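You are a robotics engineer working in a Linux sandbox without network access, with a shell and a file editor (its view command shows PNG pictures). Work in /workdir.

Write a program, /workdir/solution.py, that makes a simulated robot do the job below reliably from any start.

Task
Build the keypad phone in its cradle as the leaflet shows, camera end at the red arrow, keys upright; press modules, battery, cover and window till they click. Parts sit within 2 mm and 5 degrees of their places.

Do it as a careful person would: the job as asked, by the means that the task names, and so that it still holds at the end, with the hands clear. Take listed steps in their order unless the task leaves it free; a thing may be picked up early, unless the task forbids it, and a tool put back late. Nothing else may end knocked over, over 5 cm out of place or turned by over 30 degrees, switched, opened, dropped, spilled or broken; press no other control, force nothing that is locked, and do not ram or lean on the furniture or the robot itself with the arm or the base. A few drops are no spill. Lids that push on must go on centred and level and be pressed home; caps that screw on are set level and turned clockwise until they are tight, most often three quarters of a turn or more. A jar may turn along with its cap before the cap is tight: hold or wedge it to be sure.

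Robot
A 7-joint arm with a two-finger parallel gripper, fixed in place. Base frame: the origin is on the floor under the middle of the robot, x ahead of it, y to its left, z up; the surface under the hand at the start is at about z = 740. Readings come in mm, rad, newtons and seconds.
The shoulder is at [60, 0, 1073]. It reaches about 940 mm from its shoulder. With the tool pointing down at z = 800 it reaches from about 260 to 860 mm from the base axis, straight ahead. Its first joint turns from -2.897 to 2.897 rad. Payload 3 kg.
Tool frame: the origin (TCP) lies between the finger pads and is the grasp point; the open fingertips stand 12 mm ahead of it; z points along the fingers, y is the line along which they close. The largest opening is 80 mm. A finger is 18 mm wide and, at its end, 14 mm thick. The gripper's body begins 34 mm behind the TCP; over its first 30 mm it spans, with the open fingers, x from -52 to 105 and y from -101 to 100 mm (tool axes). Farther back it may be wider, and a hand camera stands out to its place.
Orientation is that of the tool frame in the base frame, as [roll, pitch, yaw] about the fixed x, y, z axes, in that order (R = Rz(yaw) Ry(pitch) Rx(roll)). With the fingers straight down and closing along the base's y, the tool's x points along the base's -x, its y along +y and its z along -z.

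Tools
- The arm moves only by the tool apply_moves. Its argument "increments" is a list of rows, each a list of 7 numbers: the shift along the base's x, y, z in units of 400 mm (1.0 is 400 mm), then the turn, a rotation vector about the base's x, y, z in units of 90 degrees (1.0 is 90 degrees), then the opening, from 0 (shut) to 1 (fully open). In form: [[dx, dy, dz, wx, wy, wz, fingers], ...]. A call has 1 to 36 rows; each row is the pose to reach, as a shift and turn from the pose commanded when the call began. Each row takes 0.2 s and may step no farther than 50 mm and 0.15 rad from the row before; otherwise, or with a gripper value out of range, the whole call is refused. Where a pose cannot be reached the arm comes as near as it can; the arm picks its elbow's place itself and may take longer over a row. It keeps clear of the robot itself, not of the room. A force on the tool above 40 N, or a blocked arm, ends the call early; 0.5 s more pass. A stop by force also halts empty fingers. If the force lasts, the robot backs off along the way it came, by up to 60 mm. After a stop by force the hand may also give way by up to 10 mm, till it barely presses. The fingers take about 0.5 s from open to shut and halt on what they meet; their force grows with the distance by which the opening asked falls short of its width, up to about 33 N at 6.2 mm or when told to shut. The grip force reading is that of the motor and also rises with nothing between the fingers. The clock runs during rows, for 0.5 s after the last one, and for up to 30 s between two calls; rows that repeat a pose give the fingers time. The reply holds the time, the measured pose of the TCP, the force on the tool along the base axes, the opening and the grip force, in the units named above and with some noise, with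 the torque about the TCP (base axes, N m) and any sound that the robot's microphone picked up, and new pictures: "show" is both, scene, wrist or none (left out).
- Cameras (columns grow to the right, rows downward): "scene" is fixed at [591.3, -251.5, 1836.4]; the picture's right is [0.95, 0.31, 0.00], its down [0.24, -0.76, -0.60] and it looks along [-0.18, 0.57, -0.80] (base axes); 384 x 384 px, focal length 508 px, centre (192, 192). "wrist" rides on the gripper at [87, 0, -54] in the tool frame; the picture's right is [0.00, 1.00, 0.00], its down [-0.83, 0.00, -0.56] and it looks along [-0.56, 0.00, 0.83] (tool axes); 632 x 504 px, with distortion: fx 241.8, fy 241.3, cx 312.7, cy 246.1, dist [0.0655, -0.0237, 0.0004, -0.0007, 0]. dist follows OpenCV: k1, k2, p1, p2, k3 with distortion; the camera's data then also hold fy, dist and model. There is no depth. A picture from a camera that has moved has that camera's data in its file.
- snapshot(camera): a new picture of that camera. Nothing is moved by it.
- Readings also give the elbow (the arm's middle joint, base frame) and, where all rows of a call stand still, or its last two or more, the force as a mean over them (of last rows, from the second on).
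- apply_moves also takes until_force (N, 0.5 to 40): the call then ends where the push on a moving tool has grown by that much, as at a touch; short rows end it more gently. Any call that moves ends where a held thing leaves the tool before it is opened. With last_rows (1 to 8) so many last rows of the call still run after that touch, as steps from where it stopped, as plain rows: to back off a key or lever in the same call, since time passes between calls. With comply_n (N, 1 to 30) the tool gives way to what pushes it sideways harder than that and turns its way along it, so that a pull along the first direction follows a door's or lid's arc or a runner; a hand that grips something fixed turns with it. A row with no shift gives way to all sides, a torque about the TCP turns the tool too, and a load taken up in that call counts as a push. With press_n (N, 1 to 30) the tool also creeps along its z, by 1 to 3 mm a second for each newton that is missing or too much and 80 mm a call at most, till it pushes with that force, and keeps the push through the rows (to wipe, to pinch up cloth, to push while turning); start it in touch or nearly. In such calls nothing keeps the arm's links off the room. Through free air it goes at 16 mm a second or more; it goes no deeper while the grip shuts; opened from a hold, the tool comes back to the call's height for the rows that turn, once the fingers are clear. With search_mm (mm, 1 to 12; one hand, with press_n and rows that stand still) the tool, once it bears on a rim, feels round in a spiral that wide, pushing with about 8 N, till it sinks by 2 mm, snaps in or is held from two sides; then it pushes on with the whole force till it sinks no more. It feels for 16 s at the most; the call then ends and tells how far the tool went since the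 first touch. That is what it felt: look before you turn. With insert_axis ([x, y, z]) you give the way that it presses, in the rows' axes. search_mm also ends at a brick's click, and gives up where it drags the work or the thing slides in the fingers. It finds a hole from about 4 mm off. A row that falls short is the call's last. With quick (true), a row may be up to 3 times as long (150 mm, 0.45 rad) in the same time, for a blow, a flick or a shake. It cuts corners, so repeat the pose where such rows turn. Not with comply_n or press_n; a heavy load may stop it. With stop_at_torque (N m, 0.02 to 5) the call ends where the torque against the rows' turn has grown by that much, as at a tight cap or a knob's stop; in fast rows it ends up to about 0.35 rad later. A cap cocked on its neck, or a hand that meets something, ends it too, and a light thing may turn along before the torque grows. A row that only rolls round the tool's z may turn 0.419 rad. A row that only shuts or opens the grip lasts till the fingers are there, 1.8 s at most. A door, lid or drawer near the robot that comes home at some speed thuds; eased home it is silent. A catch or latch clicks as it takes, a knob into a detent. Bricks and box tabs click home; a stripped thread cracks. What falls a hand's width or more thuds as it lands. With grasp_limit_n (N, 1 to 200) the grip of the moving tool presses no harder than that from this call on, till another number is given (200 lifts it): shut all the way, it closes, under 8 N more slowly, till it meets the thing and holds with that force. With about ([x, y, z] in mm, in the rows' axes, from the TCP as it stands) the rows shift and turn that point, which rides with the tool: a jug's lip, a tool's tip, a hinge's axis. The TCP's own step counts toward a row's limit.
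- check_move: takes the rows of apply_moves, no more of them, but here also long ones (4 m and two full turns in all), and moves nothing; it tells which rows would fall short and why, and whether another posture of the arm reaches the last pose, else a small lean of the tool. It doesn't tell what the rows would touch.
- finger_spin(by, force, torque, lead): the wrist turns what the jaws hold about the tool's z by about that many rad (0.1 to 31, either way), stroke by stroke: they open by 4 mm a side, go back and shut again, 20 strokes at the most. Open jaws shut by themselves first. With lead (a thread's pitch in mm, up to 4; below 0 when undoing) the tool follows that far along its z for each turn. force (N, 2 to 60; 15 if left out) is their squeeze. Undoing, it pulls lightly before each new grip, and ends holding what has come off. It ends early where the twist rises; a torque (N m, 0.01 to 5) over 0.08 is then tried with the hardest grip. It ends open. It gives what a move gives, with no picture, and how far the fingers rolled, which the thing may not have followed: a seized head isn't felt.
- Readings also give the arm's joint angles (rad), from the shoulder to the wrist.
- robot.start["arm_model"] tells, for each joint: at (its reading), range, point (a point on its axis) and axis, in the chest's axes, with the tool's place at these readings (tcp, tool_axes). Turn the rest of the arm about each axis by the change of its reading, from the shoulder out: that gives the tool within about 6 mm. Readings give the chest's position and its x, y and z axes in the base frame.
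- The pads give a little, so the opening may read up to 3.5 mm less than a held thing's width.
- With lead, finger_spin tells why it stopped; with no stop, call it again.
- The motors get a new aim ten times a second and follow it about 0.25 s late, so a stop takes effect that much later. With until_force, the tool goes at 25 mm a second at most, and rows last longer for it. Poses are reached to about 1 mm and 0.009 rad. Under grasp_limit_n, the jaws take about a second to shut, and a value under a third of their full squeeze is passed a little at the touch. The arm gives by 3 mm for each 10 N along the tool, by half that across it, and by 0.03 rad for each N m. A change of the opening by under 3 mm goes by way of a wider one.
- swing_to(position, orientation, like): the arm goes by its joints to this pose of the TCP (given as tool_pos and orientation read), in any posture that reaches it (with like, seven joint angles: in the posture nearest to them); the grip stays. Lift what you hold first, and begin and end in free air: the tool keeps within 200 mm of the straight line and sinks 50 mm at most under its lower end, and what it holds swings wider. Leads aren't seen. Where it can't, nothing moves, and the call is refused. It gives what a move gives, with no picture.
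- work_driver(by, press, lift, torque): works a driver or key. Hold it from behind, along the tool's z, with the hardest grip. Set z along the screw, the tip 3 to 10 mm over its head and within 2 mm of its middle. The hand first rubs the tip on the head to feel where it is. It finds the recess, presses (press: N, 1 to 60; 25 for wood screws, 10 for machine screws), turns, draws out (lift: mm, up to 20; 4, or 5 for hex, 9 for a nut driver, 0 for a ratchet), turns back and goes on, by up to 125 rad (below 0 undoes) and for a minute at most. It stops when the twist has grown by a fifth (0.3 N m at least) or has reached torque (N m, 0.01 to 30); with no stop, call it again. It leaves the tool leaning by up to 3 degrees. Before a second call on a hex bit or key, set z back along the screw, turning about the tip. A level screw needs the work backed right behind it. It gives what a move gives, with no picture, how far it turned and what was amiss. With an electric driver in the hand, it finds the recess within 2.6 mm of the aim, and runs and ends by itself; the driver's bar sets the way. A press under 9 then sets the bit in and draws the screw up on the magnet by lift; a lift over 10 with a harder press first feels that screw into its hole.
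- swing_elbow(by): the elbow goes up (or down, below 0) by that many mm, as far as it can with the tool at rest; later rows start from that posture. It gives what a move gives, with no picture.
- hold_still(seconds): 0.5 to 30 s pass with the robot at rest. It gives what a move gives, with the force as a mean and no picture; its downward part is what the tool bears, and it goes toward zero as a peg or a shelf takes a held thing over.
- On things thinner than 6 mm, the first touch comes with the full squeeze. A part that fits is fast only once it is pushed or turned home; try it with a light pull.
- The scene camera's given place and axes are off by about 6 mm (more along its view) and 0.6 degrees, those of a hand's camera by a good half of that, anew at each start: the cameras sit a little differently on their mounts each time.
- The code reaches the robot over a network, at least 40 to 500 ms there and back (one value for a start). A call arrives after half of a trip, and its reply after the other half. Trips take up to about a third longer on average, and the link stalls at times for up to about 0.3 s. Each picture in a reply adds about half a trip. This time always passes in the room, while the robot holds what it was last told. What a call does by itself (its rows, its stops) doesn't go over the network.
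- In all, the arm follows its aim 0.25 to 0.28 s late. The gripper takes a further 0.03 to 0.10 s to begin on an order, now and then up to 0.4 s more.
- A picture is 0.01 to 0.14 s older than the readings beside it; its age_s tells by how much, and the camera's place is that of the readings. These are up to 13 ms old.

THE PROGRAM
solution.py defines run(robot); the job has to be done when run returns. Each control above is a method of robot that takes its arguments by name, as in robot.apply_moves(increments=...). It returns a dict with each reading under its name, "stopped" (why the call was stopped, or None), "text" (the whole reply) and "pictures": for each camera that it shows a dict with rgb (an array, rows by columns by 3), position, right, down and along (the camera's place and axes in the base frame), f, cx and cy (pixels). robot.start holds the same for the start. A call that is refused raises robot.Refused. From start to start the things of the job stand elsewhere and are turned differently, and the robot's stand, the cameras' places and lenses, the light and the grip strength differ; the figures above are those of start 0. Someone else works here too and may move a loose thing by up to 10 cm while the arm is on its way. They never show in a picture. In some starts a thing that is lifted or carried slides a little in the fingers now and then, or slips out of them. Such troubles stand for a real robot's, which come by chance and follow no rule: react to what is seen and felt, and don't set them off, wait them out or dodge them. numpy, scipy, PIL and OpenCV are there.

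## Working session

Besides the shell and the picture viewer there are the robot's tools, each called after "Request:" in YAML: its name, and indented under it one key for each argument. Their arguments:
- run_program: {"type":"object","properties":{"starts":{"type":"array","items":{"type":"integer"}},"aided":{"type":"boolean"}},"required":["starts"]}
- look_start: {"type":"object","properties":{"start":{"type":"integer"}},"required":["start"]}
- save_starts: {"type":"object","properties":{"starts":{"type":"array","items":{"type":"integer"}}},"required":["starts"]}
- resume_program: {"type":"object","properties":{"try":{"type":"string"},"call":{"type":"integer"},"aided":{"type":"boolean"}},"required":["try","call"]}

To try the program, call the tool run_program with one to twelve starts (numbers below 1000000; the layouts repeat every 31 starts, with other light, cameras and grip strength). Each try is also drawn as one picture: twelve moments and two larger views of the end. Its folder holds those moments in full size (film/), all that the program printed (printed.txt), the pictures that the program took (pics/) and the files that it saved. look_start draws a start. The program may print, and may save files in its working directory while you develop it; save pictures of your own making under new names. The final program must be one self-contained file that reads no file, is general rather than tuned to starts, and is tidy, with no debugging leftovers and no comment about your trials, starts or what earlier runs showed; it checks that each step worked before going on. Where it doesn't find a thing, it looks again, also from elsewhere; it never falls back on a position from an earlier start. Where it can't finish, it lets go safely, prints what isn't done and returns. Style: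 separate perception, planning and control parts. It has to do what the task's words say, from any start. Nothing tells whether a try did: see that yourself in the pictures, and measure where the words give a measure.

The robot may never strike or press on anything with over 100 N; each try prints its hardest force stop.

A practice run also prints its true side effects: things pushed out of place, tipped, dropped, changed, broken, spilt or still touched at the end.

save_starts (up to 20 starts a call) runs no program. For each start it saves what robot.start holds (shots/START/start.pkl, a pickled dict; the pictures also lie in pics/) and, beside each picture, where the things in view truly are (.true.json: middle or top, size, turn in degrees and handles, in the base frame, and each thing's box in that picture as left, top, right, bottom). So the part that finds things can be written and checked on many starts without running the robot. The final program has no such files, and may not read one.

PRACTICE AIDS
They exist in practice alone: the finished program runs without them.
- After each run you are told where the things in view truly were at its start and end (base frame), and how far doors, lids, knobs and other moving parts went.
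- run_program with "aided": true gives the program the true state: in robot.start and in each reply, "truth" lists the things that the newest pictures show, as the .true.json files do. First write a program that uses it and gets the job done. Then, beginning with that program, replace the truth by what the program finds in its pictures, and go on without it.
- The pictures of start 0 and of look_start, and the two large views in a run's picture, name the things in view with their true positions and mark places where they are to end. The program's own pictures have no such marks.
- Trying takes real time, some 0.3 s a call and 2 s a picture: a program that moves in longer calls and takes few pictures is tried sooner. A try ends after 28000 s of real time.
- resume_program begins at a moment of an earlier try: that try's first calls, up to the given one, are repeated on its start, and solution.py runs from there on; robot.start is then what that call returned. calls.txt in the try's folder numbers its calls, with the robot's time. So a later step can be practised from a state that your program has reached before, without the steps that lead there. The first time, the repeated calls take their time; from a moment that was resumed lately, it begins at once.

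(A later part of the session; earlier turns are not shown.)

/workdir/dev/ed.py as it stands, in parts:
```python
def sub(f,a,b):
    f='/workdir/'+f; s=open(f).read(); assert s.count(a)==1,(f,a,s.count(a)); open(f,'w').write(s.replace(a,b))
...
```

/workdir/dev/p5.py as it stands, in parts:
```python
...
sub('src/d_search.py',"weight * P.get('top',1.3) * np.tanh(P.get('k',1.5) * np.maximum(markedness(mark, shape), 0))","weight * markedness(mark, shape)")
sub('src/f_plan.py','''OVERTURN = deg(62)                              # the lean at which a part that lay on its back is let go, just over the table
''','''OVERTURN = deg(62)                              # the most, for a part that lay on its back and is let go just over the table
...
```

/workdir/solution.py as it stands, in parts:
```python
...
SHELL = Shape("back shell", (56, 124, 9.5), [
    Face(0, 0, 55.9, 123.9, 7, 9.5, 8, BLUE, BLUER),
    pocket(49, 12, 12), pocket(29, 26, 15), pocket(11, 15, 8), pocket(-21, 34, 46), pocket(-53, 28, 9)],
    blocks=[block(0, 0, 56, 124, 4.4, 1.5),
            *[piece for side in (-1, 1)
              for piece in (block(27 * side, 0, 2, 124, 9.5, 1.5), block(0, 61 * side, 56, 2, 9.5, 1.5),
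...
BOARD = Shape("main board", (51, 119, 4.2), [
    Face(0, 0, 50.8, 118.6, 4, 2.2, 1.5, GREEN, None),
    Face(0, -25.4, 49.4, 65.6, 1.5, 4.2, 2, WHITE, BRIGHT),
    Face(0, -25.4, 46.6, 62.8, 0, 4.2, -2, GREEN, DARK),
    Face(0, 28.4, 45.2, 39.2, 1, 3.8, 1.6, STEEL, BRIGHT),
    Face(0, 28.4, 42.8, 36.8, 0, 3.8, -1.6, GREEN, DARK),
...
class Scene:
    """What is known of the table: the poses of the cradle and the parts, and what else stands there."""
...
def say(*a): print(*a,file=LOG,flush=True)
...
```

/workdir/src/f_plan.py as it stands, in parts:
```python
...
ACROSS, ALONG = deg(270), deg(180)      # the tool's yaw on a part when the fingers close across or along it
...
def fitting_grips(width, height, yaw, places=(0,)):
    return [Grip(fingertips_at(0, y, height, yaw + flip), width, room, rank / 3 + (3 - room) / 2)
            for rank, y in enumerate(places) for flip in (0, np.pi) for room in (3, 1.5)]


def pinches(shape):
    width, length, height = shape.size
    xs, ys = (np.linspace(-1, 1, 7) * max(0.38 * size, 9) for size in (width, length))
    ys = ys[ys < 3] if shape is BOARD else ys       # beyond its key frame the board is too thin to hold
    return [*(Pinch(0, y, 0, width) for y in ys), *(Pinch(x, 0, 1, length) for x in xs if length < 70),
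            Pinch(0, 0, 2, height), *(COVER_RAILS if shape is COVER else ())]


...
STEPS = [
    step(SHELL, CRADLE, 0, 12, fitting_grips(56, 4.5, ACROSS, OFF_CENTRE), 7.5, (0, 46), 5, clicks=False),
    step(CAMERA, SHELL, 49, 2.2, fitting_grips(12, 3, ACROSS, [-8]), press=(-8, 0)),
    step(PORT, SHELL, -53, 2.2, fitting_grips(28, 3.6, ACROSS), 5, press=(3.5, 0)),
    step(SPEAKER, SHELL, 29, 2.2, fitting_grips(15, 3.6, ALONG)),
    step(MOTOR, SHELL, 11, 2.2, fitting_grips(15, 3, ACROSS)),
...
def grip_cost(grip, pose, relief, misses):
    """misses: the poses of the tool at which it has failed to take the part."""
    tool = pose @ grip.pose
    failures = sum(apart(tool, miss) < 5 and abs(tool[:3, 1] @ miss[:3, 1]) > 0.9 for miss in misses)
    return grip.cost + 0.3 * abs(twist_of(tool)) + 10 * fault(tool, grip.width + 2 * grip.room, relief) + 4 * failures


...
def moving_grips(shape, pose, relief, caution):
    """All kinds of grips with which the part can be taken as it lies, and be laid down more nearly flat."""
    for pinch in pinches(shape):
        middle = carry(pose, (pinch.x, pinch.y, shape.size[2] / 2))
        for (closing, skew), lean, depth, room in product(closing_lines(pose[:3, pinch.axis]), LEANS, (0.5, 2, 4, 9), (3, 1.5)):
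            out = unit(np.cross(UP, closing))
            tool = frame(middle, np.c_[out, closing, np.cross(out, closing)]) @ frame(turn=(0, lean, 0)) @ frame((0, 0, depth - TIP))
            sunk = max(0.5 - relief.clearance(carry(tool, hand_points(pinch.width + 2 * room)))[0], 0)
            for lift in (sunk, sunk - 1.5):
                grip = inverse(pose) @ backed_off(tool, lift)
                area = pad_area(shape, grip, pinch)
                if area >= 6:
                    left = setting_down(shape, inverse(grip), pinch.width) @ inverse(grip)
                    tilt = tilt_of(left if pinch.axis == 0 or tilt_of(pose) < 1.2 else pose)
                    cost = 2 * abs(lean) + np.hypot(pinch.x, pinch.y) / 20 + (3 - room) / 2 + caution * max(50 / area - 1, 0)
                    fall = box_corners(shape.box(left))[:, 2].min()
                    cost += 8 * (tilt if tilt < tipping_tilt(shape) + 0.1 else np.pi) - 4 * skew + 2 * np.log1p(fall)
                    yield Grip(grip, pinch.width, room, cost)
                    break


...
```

View /workdir/view/a.png

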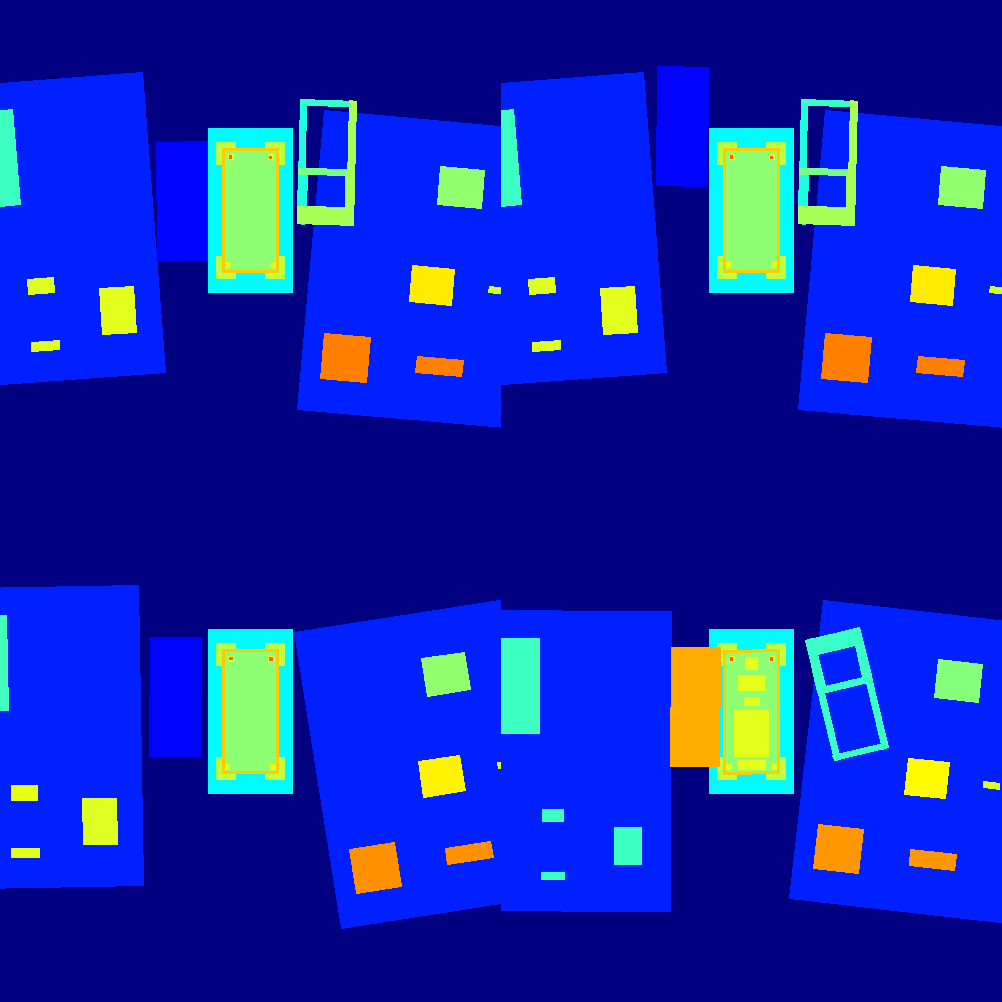

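```bash
cd /workdir && cp -r src /tmp/src_032 && cat dev/ed.py && cd dev && python - <<'E'
from ed import *
sub('src/f_plan.py','''def pinches(shape):''','''# Walls on a part by which it can be lifted where there is no room for the fingers beside it.
WALL_GRIPS = {BOARD: fitting_grips(4, 2.6, ALONG, [8]), SHELL: fitting_grips(2, 5, ALONG, (61, -61))}


def pinches(shape):''')
sub('src/f_plan.py','''    for pinch in pinches(shape):
        middle''','''    yield from (grip._replace(cost=grip.cost + 3) for grip in WALL_GRIPS.get(shape, ()))
    for pinch in pinches(shape):
        middle''')
E
cd /workdir; sh stress.sh 0 0; cat >> solution.py <<'E'
TIMES={BOARD:3,SHELL:3}; KEEP=(SHELL,BOARD); ALL=list(STEPS)
_id=Scene.identify
def _identify(s,shapes,sights):
    if len(shapes)==len(KEEP) and len(s.poses)==1: shapes=[t.shape for t in ALL]
    return _id(s,shapes,sights)
Scene.identify=_identify
_cg=choose_grip; FORCED={BOARD,SHELL}
def choose_grip(st,pose,goal,relief,misses):
    if st.shape in FORCED:
        FORCED.discard(st.shape); say('0/0 FORCED wall grip')
        return min(WALL_GRIPS[st.shape],key=lambda g:grip_cost(g,pose,relief,[])),False
    return _cg(st,pose,goal,relief,misses)
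E
```

```text
def sub(f,a,b):
    f='/workdir/'+f; s=open(f).read(); assert s.count(a)==1,(f,a,s.count(a)); open(f,'w').write(s.replace(a,b))
def between(f,a,b,new):
    f='/workdir/'+f; s=open(f).read(); i=s.index(a); j=s.index(b,i+1) if b else len(s); open(f,'w').write(s[:i]+new+s[j:])
```

Request:
run_program:
  starts: [4,5,7,11]
  aided: true

```text
start 4: the program ran to its end; ended at 1222 s after 377 calls; force stops 0; side effects: none; picture: runs/033_start4/film.png
truly, at the start (base frame, mm): back shell middle [257.0, 806.0, 750.0], turned -34.0 degrees; main board middle [309.0, 740.0, 756.0], turned -41.0 degrees; number keypad middle [415.0, 353.0, 758.0], turned -50.0 degrees; call keypad middle [476.0, 280.0, 758.0], turned -50.0 degrees; charging port middle [212.0, 573.0, 756.0], turned -41.0 degrees; flat battery middle [288.0, 547.0, 757.0], turned -41.0 degrees; loudspeaker middle [251.0, 618.0, 756.0], turned -41.0 degrees; display middle [528.0, 343.0, 757.0], turned -50.0 degrees; earpiece middle [569.0, 293.0, 757.0], turned -50.0 degrees; front cover middle [540.0, 504.0, 749.0], turned 134.0 degrees; screen window middle [617.0, 391.0, 755.0], turned -50.0 degrees; parts board middle [531.0, 362.0, 747.0], turned -50.0 degrees; parts board middle [293.0, 655.0, 747.0], turned -41.0 degrees
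truly, at the end (base frame, mm): back shell middle [453.0, 523.0, 758.0], turned -45.0 degrees; main board middle [453.0, 623.0, 742.0], turned -44.0 degrees; number keypad middle [415.0, 353.0, 758.0], turned -50.0 degrees; call keypad middle [476.0, 280.0, 758.0], turned -50.0 degrees; charging port middle [212.0, 573.0, 756.0], turned -41.0 degrees; flat battery middle [288.0, 547.0, 757.0], turned -41.0 degrees; vibration motor middle [159.0, 618.0, 756.0], turned -41.0 degrees; loudspeaker middle [251.0, 618.0, 756.0], turned -41.0 degrees; square camera middle [198.0, 664.0, 756.0], turned -41.0 degrees; display middle [528.0, 343.0, 757.0], turned -50.0 degrees; earpiece middle [569.0, 293.0, 757.0], turned -50.0 degrees; front cover middle [540.0, 504.0, 749.0], turned 134.0 degrees; screen window middle [617.0, 391.0, 755.0], turned -50.0 degrees; parts board middle [531.0, 362.0, 747.0], turned -50.0 degrees; parts board middle [293.0, 655.0, 747.0], turned -41.0 degrees; leaflet middle [659.0, 701.0, 873.0], turned -43.0 degrees
truly, parts that move: light switch rocker turns from -7 (shut) to 7 (open) degrees: 7 at the start, 7 to 7 on the way, 7 at the end
Not done: main board

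start 5: the program ran to its end; ended at 721 s after 241 calls; force stops 0; side effects: none; picture: runs/033_start5/film.png
truly, at the start (base frame, mm): back shell middle [415.0, 703.0, 751.0], turned -44.0 degrees; main board middle [336.0, 779.0, 756.0], turned -44.0 degrees; number keypad middle [466.0, 360.0, 758.0], turned -36.0 degrees; call keypad middle [542.0, 305.0, 758.0], turned -36.0 degrees; charging port middle [229.0, 618.0, 756.0], turned -44.0 degrees; flat battery middle [304.0, 588.0, 757.0], turned -44.0 degrees; loudspeaker middle [271.0, 662.0, 756.0], turned -44.0 degrees; display middle [577.0, 378.0, 757.0], turned -36.0 degrees; earpiece middle [630.0, 340.0, 757.0], turned -36.0 degrees; front cover middle [740.0, 397.0, 748.0], turned -40.0 degrees; screen window middle [652.0, 447.0, 755.0], turned -36.0 degrees; parts board middle [576.0, 398.0, 747.0], turned -36.0 degrees
truly, at the end (base frame, mm): back shell middle [488.0, 559.0, 758.0], turned -45.0 degrees; main board middle [488.0, 559.0, 761.0], turned -45.0 degrees; number keypad middle [466.0, 360.0, 758.0], turned -36.0 degrees; call keypad middle [542.0, 305.0, 758.0], turned -36.0 degrees; charging port middle [229.0, 618.0, 756.0], turned -44.0 degrees; flat battery middle [304.0, 588.0, 757.0], turned -44.0 degrees; loudspeaker middle [271.0, 662.0, 756.0], turned -44.0 degrees; square camera middle [220.0, 710.0, 756.0], turned -44.0 degrees; display middle [577.0, 378.0, 757.0], turned -36.0 degrees; earpiece middle [630.0, 340.0, 757.0], turned -36.0 degrees; front cover middle [740.0, 397.0, 748.0], turned -40.0 degrees; screen window middle [652.0, 447.0, 755.0], turned -36.0 degrees; parts board middle [576.0, 398.0, 747.0], turned -36.0 degrees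; parts board middle [314.0, 696.0, 747.0], turned -44.0 degrees; leaflet middle [651.0, 764.0, 873.0], turned -50.0 degrees
The phone is assembled.

start 7: the program ran to its end; ended at 859 s after 295 calls; force stops 1, the hardest at 40 N; side effects: none; picture: runs/033_start7/film.png
truly, at the start (base frame, mm): back shell middle [415.0, 623.0, 751.0], turned 123.0 degrees; main board middle [335.0, 674.0, 756.0], turned -49.0 degrees; number keypad middle [492.0, 313.0, 758.0], turned -44.0 degrees; call keypad middle [560.0, 247.0, 758.0], turned -44.0 degrees; charging port middle [214.0, 524.0, 756.0], turned -49.0 degrees; flat battery middle [286.0, 486.0, 757.0], turned -49.0 degrees; vibration motor middle [169.0, 577.0, 756.0], turned -49.0 degrees; loudspeaker middle [260.0, 563.0, 756.0], turned -49.0 degrees; square camera middle [214.0, 616.0, 756.0], turned -49.0 degrees; display middle [605.0, 316.0, 757.0], turned -44.0 degrees; earpiece middle [652.0, 271.0, 757.0], turned -44.0 degrees; front cover middle [609.0, 436.0, 750.0], turned -44.0 degrees; screen window middle [688.0, 374.0, 755.0], turned -44.0 degrees; parts board middle [606.0, 336.0, 747.0], turned -44.0 degrees
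truly, at the end (base frame, mm): back shell middle [488.0, 488.0, 758.0], turned -45.0 degrees; main board middle [510.0, 526.0, 765.0], turned -40.0 degrees; number keypad middle [492.0, 313.0, 758.0], turned -44.0 degrees; call keypad middle [560.0, 247.0, 758.0], turned -44.0 degrees; charging port middle [214.0, 524.0, 756.0], turned -49.0 degrees; flat battery middle [286.0, 486.0, 757.0], turned -49.0 degrees; vibration motor middle [169.0, 577.0, 756.0], turned -49.0 degrees; loudspeaker middle [260.0, 563.0, 756.0], turned -49.0 degrees; square camera middle [214.0, 616.0, 756.0], turned -49.0 degrees; display middle [605.0, 316.0, 757.0], turned -44.0 degrees; earpiece middle [652.0, 271.0, 757.0], turned -44.0 degrees; front cover middle [609.0, 436.0, 750.0], turned -44.0 degrees; screen window middle [688.0, 374.0, 755.0], turned -44.0 degrees; parts board middle [606.0, 336.0, 747.0], turned -44.0 degrees; parts board middle [307.0, 593.0, 747.0], turned -49.0 degrees; leaflet middle [667.0, 675.0, 873.0], turned -41.0 degrees
truly, parts that move: light switch rocker turns from -7 (shut) to 7 (open) degrees: 7 at the start, 7 to 7 on the way, 7 at the end
Not done: main board

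start 11: the program ran to its end; ended at 756 s after 225 calls; force stops 1, the hardest at 40 N; side effects: none; picture: runs/033_start11/film.png
truly, at the start (base frame, mm): back shell middle [454.0, 699.0, 751.0], turned -45.0 degrees; main board middle [377.0, 777.0, 756.0], turned -45.0 degrees; number keypad middle [488.0, 435.0, 758.0], turned -51.0 degrees; call keypad middle [547.0, 361.0, 758.0], turned -51.0 degrees; charging port middle [267.0, 618.0, 756.0], turned -45.0 degrees; flat battery middle [341.0, 586.0, 757.0], turned -45.0 degrees; vibration motor middle [217.0, 668.0, 756.0], turned -45.0 degrees; loudspeaker middle [309.0, 661.0, 756.0], turned -45.0 degrees; square camera middle [260.0, 710.0, 756.0], turned -45.0 degrees; display middle [600.0, 423.0, 757.0], turned -51.0 degrees; front cover middle [603.0, 539.0, 750.0], turned -32.0 degrees; screen window middle [691.0, 469.0, 755.0], turned -51.0 degrees
truly, at the end (base frame, mm): back shell middle [523.0, 594.0, 758.0], turned -45.0 degrees; main board middle [397.0, 505.0, 742.0], turned -45.0 degrees; number keypad middle [488.0, 435.0, 758.0], turned -51.0 degrees; call keypad middle [547.0, 361.0, 758.0], turned -51.0 degrees; charging port middle [266.0, 618.0, 756.0], turned -45.0 degrees; flat battery middle [340.0, 586.0, 757.0], turned -45.0 degrees; vibration motor middle [217.0, 668.0, 756.0], turned -45.0 degrees; loudspeaker middle [309.0, 661.0, 756.0], turned -45.0 degrees; square camera middle [259.0, 710.0, 756.0], turned -45.0 degrees; display middle [600.0, 423.0, 757.0], turned -51.0 degrees; earpiece middle [640.0, 372.0, 757.0], turned -51.0 degrees; front cover middle [603.0, 539.0, 750.0], turned -32.0 degrees; screen window middle [691.0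, 469.0, 755.0], turned -51.0 degrees; parts board middle [604.0, 442.0, 747.0], turned -51.0 degrees; parts board middle [353.0, 694.0, 747.0], turned -45.0 degrees; leaflet middle [660.0, 830.0, 873.0], turned -43.0 degrees
truly, parts that move: light switch rocker turns from -7 (shut) to 7 (open) degrees: 7 at the start, 7 to 7 on the way, 7 at the end
Not done: main board
```

```bash
cd /workdir; for k in 4 5 7 11; do echo == $k; grep -E "STRESS|FORCED|choose_drag|examine|choose_grip|attempt [a-z]+ [a-z]+ |grasp|bring|reach_down|choose_spot|slid|40 N|above" runs/033_start$k/log.txt | cut -c1-200 | head -64; done
```

```text
== 4
18/14 examine back shell (253.2 801.9 749.2 y-30.0 t0.0) 4v -> (256.6 804.9 743.9 y-33.5 t5.6) m0.79 r0.79 T[257.0, 806.0] y-34.0 t6 z[740.0, 760.0]
0/0 FORCED wall grip
24/16 grasp False (256.5 804.8 744.0 y-33.5 t5.6) gap3.3
31/23 examine back shell (253.2 801.5 749.2 y-30.0 t0.0) 4v -> (256.3 804.5 743.5 y-33.6 t4.9) m0.75 r0.75 T[256.0, 806.0] y-34.0 t6 z[740.0, 760.0]
31/23 choose_grip at(-0 -1 3.3) yaw-90 lean21 room3.0 False w56 cost0.8 fault0.0
37/25 grasp True (256.2 804.5 743.5 y-33.6 t4.7) gap55.4 m0.60 [-0.13 -0.02 -0.28 | 0.4 -0.0 -2.5] free m0.87 [-0.10 -0.46 0.23 | 0.5 -13.9 2.7]
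37/25 choose_spot (379.1 650.1 761.6 y-134.8 t160.0)
50/26 choose_grip at(0 -0 4.5) yaw-90 lean0 room3.0 True w56 cost0.0 fault0.0
54/28 grasp True (379.2 651.2 745.2 y-44.6 t0.0) gap55.0 m0.50 [-0.31 0.38 0.32 | 1.2 0.0 -4.7] free m0.97 [0.01 -0.75 0.05 | 0.8 -2.8 -0.8]
0/0 STRESS back shell 6 9
57/28 bring FAILED hold=False tool (451.7 522.6 812.9 y-134.8 t179.8)
64/35 examine back shell (446.6 546.4 760.9 y-42.2 t28.0) 4v -> (440.3 540.7 758.2 y-44.8 t8.7) m0.89 r0.89 T[442.0, 540.0] y-45.0 t9 z[752.0, 776.0]
64/35 choose_grip at(-0 0 4.2) yaw-90 lean1 room3.0 False w56 cost-0.0 fault0.0
68/37 grasp True (440.4 540.8 758.3 y-44.8 t9.0) gap55.1 m0.76 [-0.40 0.12 0.31 | 1.2 0.0 -1.6] free m0.98 [0.03 0.28 -0.03 | -0.9 6.0 -0.5]
68/37 choose_spot (340.1 418.7 756.1 y-134.9 t178.8)
79/38 choose_grip at(0 -0 4.5) yaw-90 lean0 room3.0 True w56 cost0.0 fault0.0
86/40 grasp True (339.5 419.5 740.2 y-45.1 t0.0) gap54.9 m0.98 [-0.26 -0.02 0.55 | 1.6 0.0 -1.0] free m0.98 [-0.01 -0.11 0.07 | -0.5 -0.5 0.3]
0/0 STRESS back shell 9 12
89/40 bring FAILED hold=False tool (452.5 522.5 811.9 y-135.1 t179.8)
96/47 examine back shell (441.7 512.9 752.2 y-40.0 t0.0) 4v -> (441.4 512.6 755.7 y-44.9 t3.3) m0.83 r0.83 T[442.0, 513.0] y-45.0 t3 z[752.0, 772.0]
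96/47 choose_grip at(0 -1 2.7) yaw-90 lean3 room3.0 False w56 cost-0.0 fault0.0
100/49 grasp True (441.4 512.6 755.7 y-44.9 t3.2) gap55.1 m0.89 [-0.28 -0.34 0.01 | -0.4 0.0 0.5] free m0.97 [-0.04 0.12 0.01 | -0.4 2.8 1.0]
100/49 choose_spot (355.7 618.5 759.9 y-135.0 t176.7)
112/50 choose_grip at(0 -0 4.5) yaw-90 lean0 room3.0 True w56 cost0.0 fault0.0
118/52 grasp True (355.9 619.2 745.2 y-44.9 t0.0) gap55.2 m0.95 [-0.38 0.32 -0.48 | 0.0 -0.0 -1.8] free m0.93 [-0.02 0.05 0.06 | 1.4 -5.3 0.2]
0/0 STRESS back shell 4 7
121/52 bring FAILED hold=False tool (435.9 538.7 813.4 y-135.1 t179.9)
128/59 examine back shell (387.5 587.8 749.2 y-50.0 t0.0) 4v -> (388.6 588.3 744.4 y-46.3 t6.6) m0.89 r0.89 T[390.0, 588.0] y-46.0 t7 z[740.0, 761.0]
128/59 choose_grip at(0 -0 4.5) yaw-90 lean0 room3.0 True w56 cost0.0 fault0.0
133/61 grasp True (388.6 588.2 744.3 y-46.2 t6.6) gap55.0 m0.33 [-0.18 -0.17 -0.18 | 1.0 -0.0 8.8] free m0.97 [-0.10 0.33 0.23 | -0.0 2.9 -1.4]
134/62 slid_pose 0.00 [0.00 0.00 0.00 | 0.0 0.0 -0.0]
161/64 attempt back shell True t=438 cpu=41
0/0 FORCED wall grip
169/67 grasp False (307.8 739.0 754.2 y-40.6 t0.0) gap1.8
176/74 examine main board (311.1 742.3 749.2 y-45.0 t0.0) 4v -> (308.1 739.7 754.7 y-40.6 t0.1) m0.88 r0.88 T[309.0, 740.0] y-41.0 t0 z[754.0, 758.0]
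176/74 choose_grip at(0 -5 2.6) yaw-90 lean0 room3.0 True w49 cost0.0 fault0.0
182/76 grasp False (308.3 739.7 754.2 y-40.5 t0.0) gap31.5
187/81 examine main board (328.3 723.0 749.2 y-45.0 t0.0) 4v -> (325.2 724.6 753.3 y-40.6 t17.7) m0.90 r0.90 T[326.0, 724.0] y-41.0 t18 z[745.0, 764.0]
187/81 choose_grip at(0 8 2.6) yaw-0 lean0 room3.0 False w4 cost3.0 fault0.0
187/81 choose_drag (325.2 724.6 753.3 y-40.6 t17.7) (325.7 724.1 773.3 y45.0 t180.0) [ 35.35 -35.36   0.  ]
196/86 examine main board (343.9 709.2 749.2 y-45.0 t0.0) 4v -> (342.9 709.4 745.6 y-41.0 t0.0) m0.88 r0.88 T[343.0, 710.0] y-41.0 t0 z[745.0, 749.0]
196/86 choose_grip at(0 8 2.6) yaw-0 lean0 room3.0 False w4 cost3.0 fault0.0
202/88 grasp False (342.7 709.2 745.2 y-40.9 t0.0) gap4.0
207/93 examine main board (342.7 709.2 749.2 y-45.0 t0.0) 4v -> (342.6 709.3 745.5 y-40.9 t0.2) m0.81 r0.81 T[343.0, 710.0] y-41.0 t0 z[745.0, 749.0]
207/93 choose_grip at(0 8 2.6) yaw-0 lean0 room3.0 False w4 cost3.0 fault0.0
215/95 grasp False (342.4 709.0 745.2 y-40.9 t0.0) gap2.0
222/102 examine main board (342.4 709.0 749.2 y-45.0 t0.0) 4v -> (342.7 709.5 745.5 y-41.0 t0.2) m0.86 r0.86 T[343.0, 710.0] y-41.0 t0 z[745.0, 749.0]
222/102 choose_grip at(0 8 2.6) yaw-0 lean0 room3.0 False w4 cost3.0 fault0.0
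222/102 choose_drag (342.7 709.5 745.2 y-41.0 t0.0) (342.7 709.5 761.9 y45.0 t180.0) [ 21.21 -21.21   0.  ]
231/107 examine main board (350.6 701.6 749.2 y-45.0 t0.0) 4v -> (351.6 702.7 745.7 y-42.8 t0.2) m0.77 r0.77 T[352.0, 703.0] y-43.0 t0 z[745.0, 749.0]
231/107 choose_grip at(0 8 2.6) yaw-0 lean0 room3.0 False w4 cost3.0 fault0.0
238/109 grasp False (351.4 702.3 745.2 y-42.8 t0.0) gap4.0
243/114 examine main board (351.4 702.3 749.2 y-45.0 t0.0) 4v -> (351.9 703.0 745.5 y-42.8 t0.0) m0.91 r0.91 T[352.0, 703.0] y-43.0 t0 z[745.0, 749.0]
243/114 choose_grip at(0 8 2.6) yaw-0 lean0 room3.0 False w4 cost3.0 fault0.0
248/116 grasp True (351.9 702.8 745.2 y-42.7 t0.0) gap2.8 m0.37 [0.40 -0.14 0.72 | -0.0 1.1 -7.2] free m0.88 [-1.21 -0.17 0.23 | -4.8 0.9 7.9]
248/116 choose_spot (393.2 649.6 759.1 y-44.8 t179.9)
261/117 choose_grip at(0 -5 2.6) yaw-90 lean0 room3.0 True w49 cost0.0 fault0.0
266/119 grasp True (387.0 644.4 745.2 y-44.8 t0.0) gap48.2 m0.85 [-0.29 -0.09 -0.13 | 2.7 -0.0 2.6] free m1.00 [-0.01 0.19 -0.07 | -3.4 -1.8 -0.2]
0/0 STRESS main board 7 10
269/119 bring FAILED hold=False tool (448.5 520.2 817.3 y-135.4 t180.0)
276/126 examine main board (419.4 569.0 749.2 y-45.0 t0.0) 4v -> (420.0 569.5 750.1 y-44.9 t21.5) m0.82 r0.82 T[420.0, 571.0] y-45.0 t21 z[740.0, 762.0]
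276/126 choose_grip at(0 8 2.6) yaw-0 lean0 room3.0 False w4 cost3.0 fault0.0
282/128 grasp False (419.9 569.5 750.1 y-44.9 t21.6) gap3.7
287/133 examine main board (419.9 569.5 749.2 y-45.0 t0.0) 4v -> (420.3 570.9 748.5 y-41.4 t16.1) m0.83 r0.83 T[421.0, 572.0] y-42.0 t16 z[740.0, 759.0]
== 5
18/14 examine back shell (398.7 726.4 749.2 y-50.0 t0.0) 4v -> (397.8 728.4 745.0 y-44.9 t0.3) m0.82 r0.82 T[397.0, 728.0] y-45.0 t0 z[745.0, 758.0]
0/0 FORCED wall grip
24/16 grasp False (397.7 728.4 745.2 y-45.0 t0.0) gap4.6
31/23 examine back shell (397.7 728.4 749.2 y-40.0 t0.0) 4v -> (398.6 727.9 745.3 y-44.9 t0.5) m0.85 r0.85 T[398.0, 727.0] y-45.0 t0 z[745.0, 758.0]
31/23 choose_grip at(0 -15 4.5) yaw-90 lean0 room3.0 True w56 cost0.3 fault0.0
39/25 grasp True (398.6 728.0 745.2 y-45.0 t0.0) gap55.1 m0.95 [0.03 -0.48 0.33 | 1.2 -0.0 0.8] free m0.93 [-0.00 0.07 0.05 | -1.2 -1.2 0.7]
0/0 STRESS back shell 3 6
42/25 bring FAILED hold=False tool (432.6 632.7 812.3 y-134.9 t179.9)
49/32 examine back shell (404.5 711.9 749.2 y-40.0 t0.0) 4v -> (406.8 713.2 745.0 y-44.5 t0.7) m0.87 r0.87 T[406.0, 713.0] y-45.0 t0 z[745.0, 758.0]
49/32 choose_grip at(0 -15 4.5) yaw-90 lean0 room3.0 True w56 cost0.3 fault0.0
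53/34 grasp True (406.7 713.2 745.2 y-44.6 t0.0) gap55.0 m0.94 [0.02 0.37 -0.05 | 1.4 0.0 -2.3] free m0.95 [-0.02 -0.03 0.05 | -0.1 9.5 0.6]
0/0 STRESS back shell 5 8
56/34 bring FAILED hold=False tool (462.7 576.6 812.7 y-134.8 t179.8)
63/41 examine back shell (444.8 642.1 749.2 y-40.0 t0.0) 4v -> (444.2 642.7 743.0 y-45.0 t5.2) m0.93 r0.93 T[444.0, 642.0] y-45.0 t6 z[740.0, 759.0]
63/41 choose_grip at(0 -0 4.5) yaw-90 lean0 room3.0 True w56 cost0.0 fault0.0
71/43 grasp True (444.2 642.7 743.1 y-45.0 t5.3) gap54.9 m0.96 [-0.06 0.09 -0.05 | -2.0 -0.0 -1.1] free m0.97 [0.00 0.13 0.01 | -0.4 3.1 0.5]
0/0 STRESS back shell 6 8
74/43 bring FAILED hold=False tool (487.8 559.0 813.2 y-134.8 t179.8)
81/50 examine back shell (445.5 641.6 749.2 y-40.0 t0.0) 4v -> (444.9 644.1 743.0 y-44.7 t5.3) m0.91 r0.91 T[445.0, 643.0] y-45.0 t6 z[740.0, 759.0]
81/50 choose_grip at(0 -0 4.5) yaw-90 lean0 room3.0 True w56 cost0.0 fault0.0
87/52 grasp True (444.9 644.2 743.1 y-44.8 t5.3) gap55.1 m0.81 [-0.01 0.70 -0.29 | -0.9 -0.0 -1.1] free m0.99 [-0.02 0.19 0.10 | 0.5 4.5 0.8]
88/53 slid_pose 0.00 [0.00 0.00 0.00 | 0.0 0.0 0.0]
109/55 attempt back shell True t=354 cpu=36
0/0 FORCED wall grip
110/56 choose_drag None
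112/57 reach_down False [40.84 11.73 -64.68 | -0.4 -4.8 1962.2] f-0.1
113/57 grasp False (336.2 780.1 754.2 y-43.9 t0.0) gap10.0
120/64 examine main board (336.2 780.1 749.2 y-45.0 t0.0) 4v -> (336.1 779.9 754.1 y-43.9 t0.0) m0.94 r0.94 T[336.0, 779.0] y-44.0 t0 z[754.0, 758.0]
120/64 choose_grip at(0 -17 1.4) yaw-90 lean10 room3.0 False w51 cost1.7 fault0.0
127/66 grasp True (336.0 780.0 754.2 y-43.9 t0.0) gap50.0 m0.76 [-0.00 0.17 0.52 | -2.3 0.0 2.0] free m0.84 [-0.02 0.36 -0.04 | -0.3 -2.2 -0.1]
127/66 choose_spot (403.8 667.0 758.8 y-135.3 t169.9)
130/66 bring FAILED hold=False tool (403.6 666.7 798.9 y-135.2 t169.8)
135/71 examine main board (377.7 727.1 749.2 y-45.0 t0.0) 4v -> (378.5 727.7 745.1 y-44.4 t0.3) m0.90 r0.90 T[378.0, 727.0] y-44.0 t0 z[745.0, 749.0]
135/71 choose_grip at(0 -5 2.6) yaw-90 lean0 room3.0 True w49 cost0.0 fault0.0
139/73 grasp True (378.5 727.7 745.2 y-44.4 t0.0) gap48.5 m0.83 [0.02 0.14 0.02 | -0.9 -0.0 -1.4] free m1.00 [-0.00 0.45 -0.10 | -2.9 -0.3 0.0]
0/0 STRESS main board 11 14
142/73 bring FAILED hold=False tool (485.1 556.3 817.3 y-135.1 t179.7)
149/80 examine main board (478.2 576.3 760.0 y-45.0 t0.0) 4v -> (477.5 576.3 762.9 y-44.4 t10.0) m0.93 r0.93 T[477.0, 575.0] y-44.0 t10 z[755.0, 773.0]
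149/80 choose_grip at(-0 1 1.2) yaw-90 lean3 room3.0 False w51 cost-0.0 fault0.0
154/82 grasp True (477.5 576.3 762.8 y-44.3 t9.9) gap48.1 m0.70 [0.01 -0.47 -0.50 | -1.0 -0.0 -2.1] free m1.00 [0.00 0.76 -0.10 | -2.9 1.3 0.5]
154/82 choose_spot (560.8 503.9 758.9 y-135.1 t177.3)
166/83 choose_grip at(0 -5 2.6) yaw-90 lean0 room3.0 True w49 cost0.0 fault0.0
171/85 grasp True (560.4 503.2 745.2 y-45.0 t0.0) gap48.4 m0.88 [0.01 0.05 -0.08 | 2.4 0.0 -0.9] free m1.00 [-0.01 0.22 -0.12 | -2.6 0.0 0.3]
0/0 STRESS main board 4 7
174/85 bring FAILED hold=False tool (484.7 556.3 818.2 y-135.0 t179.8)
181/92 examine main board (557.1 501.8 749.2 y-45.0 t0.0) 4v -> (559.7 503.0 745.2 y-45.0 t0.2) m0.99 r0.99 T[559.0, 502.0] y-45.0 t0 z[745.0, 749.0]
181/92 choose_grip at(0 -5 2.6) yaw-90 lean0 room3.0 True w49 cost0.0 fault0.0
186/94 grasp True (559.7 503.1 745.2 y-45.0 t0.0) gap48.7 m0.83 [0.01 0.33 -0.26 | 0.4 -0.0 0.4] free m1.00 [-0.01 0.36 -0.03 | -2.1 -2.5 0.1]
0/0 STRESS main board 6 9
189/94 bring FAILED hold=False tool (484.3 555.9 818.3 y-135.3 t179.9)
196/101 examine main board (508.2 546.3 760.0 y-45.0 t0.0) 4v -> (506.3 545.3 763.5 y-45.8 t11.3) m0.96 r0.96 T[505.0, 545.0] y-46.0 t11 z[755.0, 774.0]
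196/101 choose_grip at(-0 1 1.7) yaw-90 lean3 room3.0 False w51 cost0.1 fault0.0
200/103 grasp True (506.3 545.4 763.5 y-45.8 t11.2) gap48.6 m0.96 [-0.00 0.24 -0.06 | 0.8 -0.0 0.2] free m1.00 [-0.01 0.16 -0.12 | -2.9 -1.3 0.1]
200/103 choose_spot (392.4 655.4 758.9 y-135.2 t177.0)
212/104 choose_grip at(0 -5 2.6) yaw-90 lean0 room3.0 True w49 cost0.0 fault0.0
216/106 grasp True (391.3 655.3 745.2 y-45.4 t0.0) gap48.2 m0.83 [-0.02 -0.41 0.23 | -0.8 0.0 1.1] free m1.00 [-0.01 0.41 -0.08 | -2.1 -0.9 0.1]
217/107 slid_pose 0.00 [0.00 0.00 0.00 | 0.0 -0.0 -0.0]
240/109 attempt main board True t=717 cpu=61
== 7
0/0 FORCED wall grip
17/11 grasp True (415.7 621.8 745.3 y123.5 t0.0) gap1.3 m0.65 [-0.42 0.17 -0.61 | 0.0 0.9 10.5] free m0.96 [0.53 -0.04 -0.00 | 3.5 1.2 -9.1]
17/11 choose_spot (460.0 633.3 762.9 y134.4 t180.0)
33/14 choose_grip at(0 -0 4.5) yaw-90 lean0 room3.0 True w56 cost0.0 fault0.0
41/16 grasp True (418.0 589.4 745.3 y-45.4 t0.0) gap55.0 m0.90 [-0.03 0.08 -0.09 | 4.7 -0.0 7.1] free m0.95 [0.05 -0.09 0.13 | -0.5 3.0 0.8]
0/0 STRESS back shell 3 6
44/16 bring FAILED hold=False tool (469.6 512.6 812.4 y-135.5 t179.6)
51/23 examine back shell (424.1 576.2 749.3 y-40.0 t0.0) 4v -> (424.7 576.2 745.4 y-45.2 t0.4) m0.90 r0.90 T[425.0, 577.0] y-45.0 t0 z[745.0, 758.0]
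51/23 choose_grip at(0 -0 4.5) yaw-90 lean0 room3.0 True w56 cost0.0 fault0.0
55/25 grasp True (424.8 576.2 745.3 y-45.2 t0.0) gap54.9 m0.61 [0.21 -0.41 -0.29 | -1.1 -0.0 0.1] free m0.99 [-0.06 0.13 0.15 | -1.8 -0.1 -0.6]
0/0 STRESS back shell 6 9
58/25 bring FAILED hold=False tool (487.5 487.6 814.0 y-135.1 t179.9)
65/32 examine back shell (484.9 493.7 752.3 y-40.0 t0.0) 4v -> (483.9 493.3 755.8 y-38.9 t4.7) m0.92 r0.92 T[484.0, 494.0] y-39.0 t5 z[752.0, 772.0]
65/32 choose_grip at(0 0 0.7) yaw-90 lean1 room3.0 False w56 cost0.0 fault0.0
71/34 grasp True (483.9 493.3 755.8 y-38.9 t4.6) gap55.5 m0.58 [0.01 0.16 -0.23 | 1.1 -0.0 3.6] free m0.92 [0.08 0.27 0.14 | 2.4 3.2 -1.6]
71/34 choose_spot (376.3 383.0 753.2 y-135.2 t178.8)
84/35 choose_grip at(0 -0 4.5) yaw-90 lean0 room3.0 True w56 cost0.0 fault0.0
88/37 grasp True (379.0 384.3 740.3 y-44.9 t0.0) gap55.2 m0.94 [0.09 0.40 -0.31 | 1.0 -0.0 1.3] free m1.00 [0.02 0.00 0.12 | -2.6 4.2 0.3]
0/0 STRESS back shell 7 10
91/37 bring FAILED hold=False tool (487.9 486.8 813.4 y-135.1 t179.8)
98/44 examine back shell (446.1 447.9 761.0 y-51.2 t28.0) 4v -> (443.6 445.0 758.0 y-45.0 t5.5) m0.93 r0.93 T[444.0, 446.0] y-45.0 t5 z[752.0, 777.0]
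98/44 choose_grip at(-0 -1 2.7) yaw-90 lean6 room3.0 False w56 cost-0.0 fault0.0
104/46 grasp True (443.6 445.0 758.0 y-45.1 t5.5) gap55.3 m0.29 [-0.05 -0.20 -0.36 | 1.0 0.0 -1.6] free m0.79 [0.13 0.31 0.21 | -3.2 0.2 1.0]
104/46 choose_spot (375.8 382.4 755.3 y-134.9 t174.6)
115/47 choose_grip at(0 -0 4.5) yaw-90 lean0 room3.0 True w56 cost0.0 fault0.0
119/49 grasp True (374.9 384.7 740.3 y-45.2 t0.0) gap55.0 m0.98 [0.08 0.69 0.01 | 5.8 0.0 -3.5] free m0.98 [0.02 -0.05 0.10 | -1.2 -1.5 -0.9]
120/50 slid_pose 0.00 [0.00 0.00 0.00 | -0.0 -0.0 -0.0]
143/52 attempt back shell True t=348 cpu=30
0/0 FORCED wall grip
153/55 grasp False (335.7 673.3 754.3 y-49.3 t0.0) gap3.7
160/62 examine main board (335.7 676.7 749.3 y-45.0 t0.0) 4v -> (336.7 674.2 754.2 y-49.3 t0.1) m0.80 r0.80 T[336.0, 675.0] y-49.0 t0 z[754.0, 758.0]
160/62 choose_grip at(0 -5 2.6) yaw-90 lean0 room3.0 True w49 cost0.0 fault0.0
164/64 grasp True (336.6 674.1 754.3 y-49.3 t0.0) gap48.1 m0.83 [0.11 0.25 0.37 | 2.8 -0.0 1.8] free m1.00 [-0.01 0.39 -0.03 | -2.0 0.8 0.0]
0/0 STRESS main board 7 10
167/64 bring FAILED hold=False tool (450.0 526.1 817.5 y-136.1 t180.0)
174/71 examine main board (409.9 582.1 749.3 y-45.0 t0.0) 4v -> (411.5 580.8 745.3 y-47.1 t0.2) m0.96 r0.96 T[411.0, 582.0] y-47.0 t0 z[745.0, 749.0]
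174/71 choose_grip at(0 -5 2.6) yaw-90 lean0 room3.0 True w49 cost0.0 fault0.0
182/73 grasp True (411.6 580.8 745.3 y-47.1 t0.0) gap48.2 m0.53 [0.05 0.29 0.92 | -2.0 0.0 5.2] free m1.00 [0.03 0.35 0.16 | 1.8 5.4 0.3]
0/0 STRESS main board 8 11
185/73 bring FAILED hold=False tool (484.4 484.4 817.3 y-135.1 t179.9)
192/80 examine main board (485.4 491.3 749.3 y-45.0 t0.0) 4v -> (482.8 492.2 761.5 y-44.8 t7.4) m0.91 r0.91 T[483.0, 493.0] y-45.0 t7 z[755.0, 770.0]
192/80 choose_grip at(0 8 2.6) yaw-0 lean0 room3.0 False w4 cost3.0 fault0.0
202/82 grasp False (482.8 492.3 761.5 y-44.9 t7.4) gap4.0
207/87 examine main board (485.1 493.7 760.1 y-45.0 t0.0) 4v -> (483.3 493.3 761.5 y-44.8 t7.4) m0.94 r0.94 T[483.0, 494.0] y-45.0 t7 z[755.0, 770.0]
207/87 choose_grip at(0 8 2.6) yaw-0 lean0 room3.0 False w4 cost3.0 fault0.0
214/89 grasp False (483.3 493.3 761.5 y-44.8 t7.3) gap4.1
219/94 examine main board (485.1 493.7 760.1 y-45.0 t0.0) 4v -> (484.6 493.6 761.7 y-43.7 t6.9) m0.88 r0.88 T[484.0, 494.0] y-44.0 t7 z[756.0, 770.0]
219/94 choose_grip at(0 8 2.6) yaw-0 lean0 room3.0 False w4 cost3.0 fault0.0
219/94 choose_drag (484.6 493.6 761.7 y-43.7 t6.9) (484.7 493.3 779.8 y45.0 t180.0) [ 3.54 14.58  0.  ]
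228/99 examine main board (488.5 507.1 760.1 y-45.0 t0.0) 4v -> (487.9 506.8 762.6 y-43.6 t8.0) m0.94 r0.94 T[488.0, 507.0] y-44.0 t8 z[756.0, 772.0]
228/99 choose_grip at(0 8 2.6) yaw-0 lean0 room3.0 False w4 cost3.0 fault0.0
   #235 stopped in row 1: the force on the tool passed its limit at 40 N (the readings are from after the stop); the commanded pose is now the measured one
237/101 grasp False (488.0 506.9 762.5 y-43.7 t7.9) gap1.9
244/108 examine main board (488.5 507.1 760.1 y-45.0 t0.0) 4v -> (487.3 506.3 762.5 y-42.3 t7.7) m0.98 r0.98 T[487.0, 507.0] y-42.0 t8 z[756.0, 772.0]
244/108 choose_grip at(0 8 2.6) yaw-0 lean0 room3.0 False w4 cost3.0 fault0.0
251/110 grasp False (487.3 506.3 762.5 y-42.3 t7.7) gap1.8
256/115 examine main board (488.5 507.1 760.1 y-45.0 t0.0) 4v -> (488.8 507.0 762.3 y-41.1 t9.3) m0.93 r0.93 T[489.0, 507.0] y-41.0 t9 z[755.0, 773.0]
256/115 choose_grip at(0 8 2.6) yaw-0 lean0 room3.0 False w4 cost3.0 fault0.0
256/115 choose_drag (488.8 507.0 762.3 y-41.1 t9.3) (489.0 506.7 780.9 y45.0 t180.0) [11.36  9.79  0.  ]
265/120 examine main board (501.8 517.1 760.1 y-45.0 t0.0) 4v -> (499.6 515.8 762.7 y-40.8 t8.8) m0.90 r0.90 T[499.0, 516.0] y-41.0 t9 z[755.0, 774.0]
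265/120 choose_grip at(0 8 2.6) yaw-0 lean0 room3.0 False w4 cost3.0 fault0.0
272/122 grasp False (499.6 515.8 762.7 y-40.8 t8.7) gap3.4
277/127 examine main board (501.8 517.1 760.1 y-45.0 t0.0) 4v -> (499.5 516.8 762.8 y-40.7 t9.0) m0.93 r0.93 T[499.0, 517.0] y-41.0 t9 z[755.0, 774.0]
277/127 choose_grip at(0 8 2.6) yaw-0 lean0 room3.0 False w4 cost3.0 fault0.0
== 11
0/0 FORCED wall grip
20/11 grasp False (454.8 699.5 745.3 y-45.1 t0.0) gap3.0
27/18 examine back shell (454.8 699.5 749.3 y-40.0 t0.0) 4v -> (454.5 699.7 744.9 y-44.8 t0.4) m0.81 r0.81 T[454.0, 699.0] y-45.0 t0 z[745.0, 758.0]
27/18 choose_grip at(0 -15 4.5) yaw-90 lean0 room3.0 True w56 cost0.3 fault0.0
32/20 grasp True (454.4 699.7 745.3 y-44.8 t0.0) gap54.9 m0.93 [-0.31 0.14 -0.39 | 1.9 -0.0 2.0] free m0.94 [-0.10 0.08 0.02 | 2.4 -1.3 1.9]
0/0 STRESS back shell 8 10
35/20 bring FAILED hold=False tool (512.5 583.2 814.8 y-135.1 t179.7)
42/27 examine back shell (523.8 591.0 752.3 y-40.0 t0.0) 4v -> (521.2 591.3 754.8 y-44.8 t2.8) m0.88 r0.88 T[521.0, 591.0] y-45.0 t3 z[752.0, 771.0]
61/31 attempt back shell True t=203 cpu=21
0/0 FORCED wall grip
62/32 choose_drag None
64/33 reach_down False [51.53 21.95 -81.37 | 1.6 -2.9 2360.3] f-0.3
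65/33 grasp False (377.2 777.7 754.3 y-45.1 t0.0) gap10.7
72/40 examine main board (377.2 777.7 749.3 y-45.0 t0.0) 4v -> (377.3 777.7 754.0 y-45.1 t0.0) m0.97 r0.97 T[377.0, 777.0] y-45.0 t0 z[754.0, 758.0]
72/40 choose_grip at(0 -32 1.4) yaw-90 lean10 room3.0 False w51 cost2.5 fault0.0
79/42 grasp True (377.3 777.6 754.3 y-45.1 t0.0) gap50.0 m0.88 [-0.07 0.14 -0.03 | -3.3 -0.0 -0.7] free m0.90 [0.02 0.04 -0.04 | 2.6 3.8 -0.5]
79/42 choose_spot (421.1 667.6 759.0 y-134.9 t169.8)
92/43 choose_grip at(0 -5 2.6) yaw-90 lean0 room3.0 True w49 cost0.0 fault0.0
98/45 grasp True (444.8 690.5 745.3 y-45.0 t0.0) gap48.3 m0.97 [-0.14 0.57 -0.15 | -1.8 -0.0 -0.6] free m1.00 [0.01 0.18 0.13 | 2.6 2.9 0.2]
0/0 STRESS main board 7 10
101/45 bring FAILED hold=False tool (519.8 590.4 818.1 y-134.8 t179.8)
108/52 examine main board (489.2 638.0 749.3 y-45.0 t0.0) 4v -> (488.6 637.7 749.2 y-45.1 t21.5) m0.93 r0.93 T[487.0, 638.0] y-45.0 t21 z[740.0, 762.0]
108/52 choose_grip at(0 8 2.6) yaw-0 lean0 room3.0 False w4 cost3.0 fault4.1
115/54 grasp False (488.6 637.7 749.3 y-45.1 t21.6) gap4.0
120/59 examine main board (488.6 637.7 749.3 y-45.0 t0.0) 4v -> (489.6 638.3 749.4 y-45.0 t21.5) m0.92 r0.92 T[489.0, 638.0] y-45.0 t22 z[740.0, 762.0]
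120/59 choose_grip at(0 8 2.6) yaw-0 lean0 room3.0 False w4 cost3.0 fault5.1
120/59 choose_drag (489.6 638.3 749.4 y-45.0 t21.5) (489.1 638.8 770.0 y45.1 t180.0) [-105.84 -106.29    0.  ]
130/64 examine main board (427.1 575.3 749.3 y-45.0 t0.0) 4v -> (426.4 574.6 749.5 y-45.2 t21.8) m0.99 r0.99 T[425.0, 575.0] y-45.0 t22 z[740.0, 762.0]
130/64 choose_grip at(0 8 2.6) yaw-0 lean0 room3.0 False w4 cost3.0 fault0.0
138/66 grasp False (426.4 574.6 749.5 y-45.2 t21.8) gap4.1
143/71 examine main board (426.4 574.6 749.3 y-45.0 t0.0) 4v -> (427.1 574.7 749.6 y-45.1 t22.0) m0.97 r0.97 T[426.0, 575.0] y-45.0 t22 z[740.0, 762.0]
143/71 choose_grip at(0 8 2.6) yaw-0 lean0 room3.0 False w4 cost3.0 fault0.0
   #150 stopped in row 1: the force on the tool passed its limit at 40 N (the readings are from after the stop); the commanded pose is now the measured one
153/73 grasp False (427.2 574.7 749.7 y-45.1 t22.1) gap2.2
160/80 examine main board (427.2 574.7 749.3 y-45.0 t0.0) 4v -> (427.8 575.2 749.7 y-45.0 t22.0) m0.99 r0.99 T[426.0, 575.0] y-45.0 t22 z[740.0, 762.0]
160/80 choose_grip at(0 8 2.6) yaw-0 lean0 room3.0 False w4 cost3.0 fault0.0
160/80 choose_drag (427.8 575.2 749.7 y-45.0 t22.0) (427.2 575.8 770.3 y45.1 t180.0) [-35.28 -35.43   0.  ]
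169/85 examine main board (409.2 559.8 749.3 y-45.0 t0.0) 4v -> (410.3 560.0 749.3 y-44.8 t21.3) m0.86 r0.86 T[409.0, 560.0] y-45.0 t21 z[740.0, 762.0]
169/85 choose_grip at(0 8 2.6) yaw-0 lean0 room3.0 False w4 cost3.0 fault0.0
176/87 grasp False (410.2 560.0 749.3 y-44.8 t21.3) gap2.1
181/92 examine main board (410.2 560.0 749.3 y-45.0 t0.0) 4v -> (411.1 559.8 749.6 y-44.5 t21.6) m0.94 r0.94 T[410.0, 560.0] y-45.0 t21 z[740.0, 762.0]
181/92 choose_grip at(0 8 2.6) yaw-0 lean0 room3.0 False w4 cost3.0 fault0.0
188/94 grasp False (411.1 559.8 749.6 y-44.5 t21.6) gap4.1
193/99 examine main board (411.1 559.8 749.3 y-45.0 t0.0) 4v -> (411.0 559.6 749.4 y-44.2 t21.3) m0.97 r0.97 T[410.0, 560.0] y-44.0 t21 z[740.0, 762.0]
193/99 choose_grip at(0 8 2.6) yaw-0 lean0 room3.0 False w4 cost3.0 fault0.0
193/99 choose_drag (411.0 559.6 749.4 y-44.2 t21.3) (410.5 560.2 770.0 y45.1 t180.0) [-18.31 -46.53   0.  ]
205/106 examine main board (406.0 543.1 749.3 y-45.0 t0.0) 4v -> (403.6 542.2 749.4 y-42.7 t8.8) m0.95 r0.95 T[403.0, 541.0] y-43.0 t9 z[740.0, 762.0]
205/106 choose_grip at(-0 -0 0.1) yaw-90 lean1 room3.0 False w51 cost1.0 fault0.0
210/108 grasp True (403.7 542.2 749.5 y-42.7 t8.8) gap50.3 m1.00 [-0.13 -0.05 -0.46 | 6.5 0.0 0.1] free m1.00 [0.01 0.10 0.09 | 0.7 4.0 0.2]
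210/108 choose_spot (395.9 506.4 752.8 y-135.0 t179.2)
0/0 attempt main board False t=753
```

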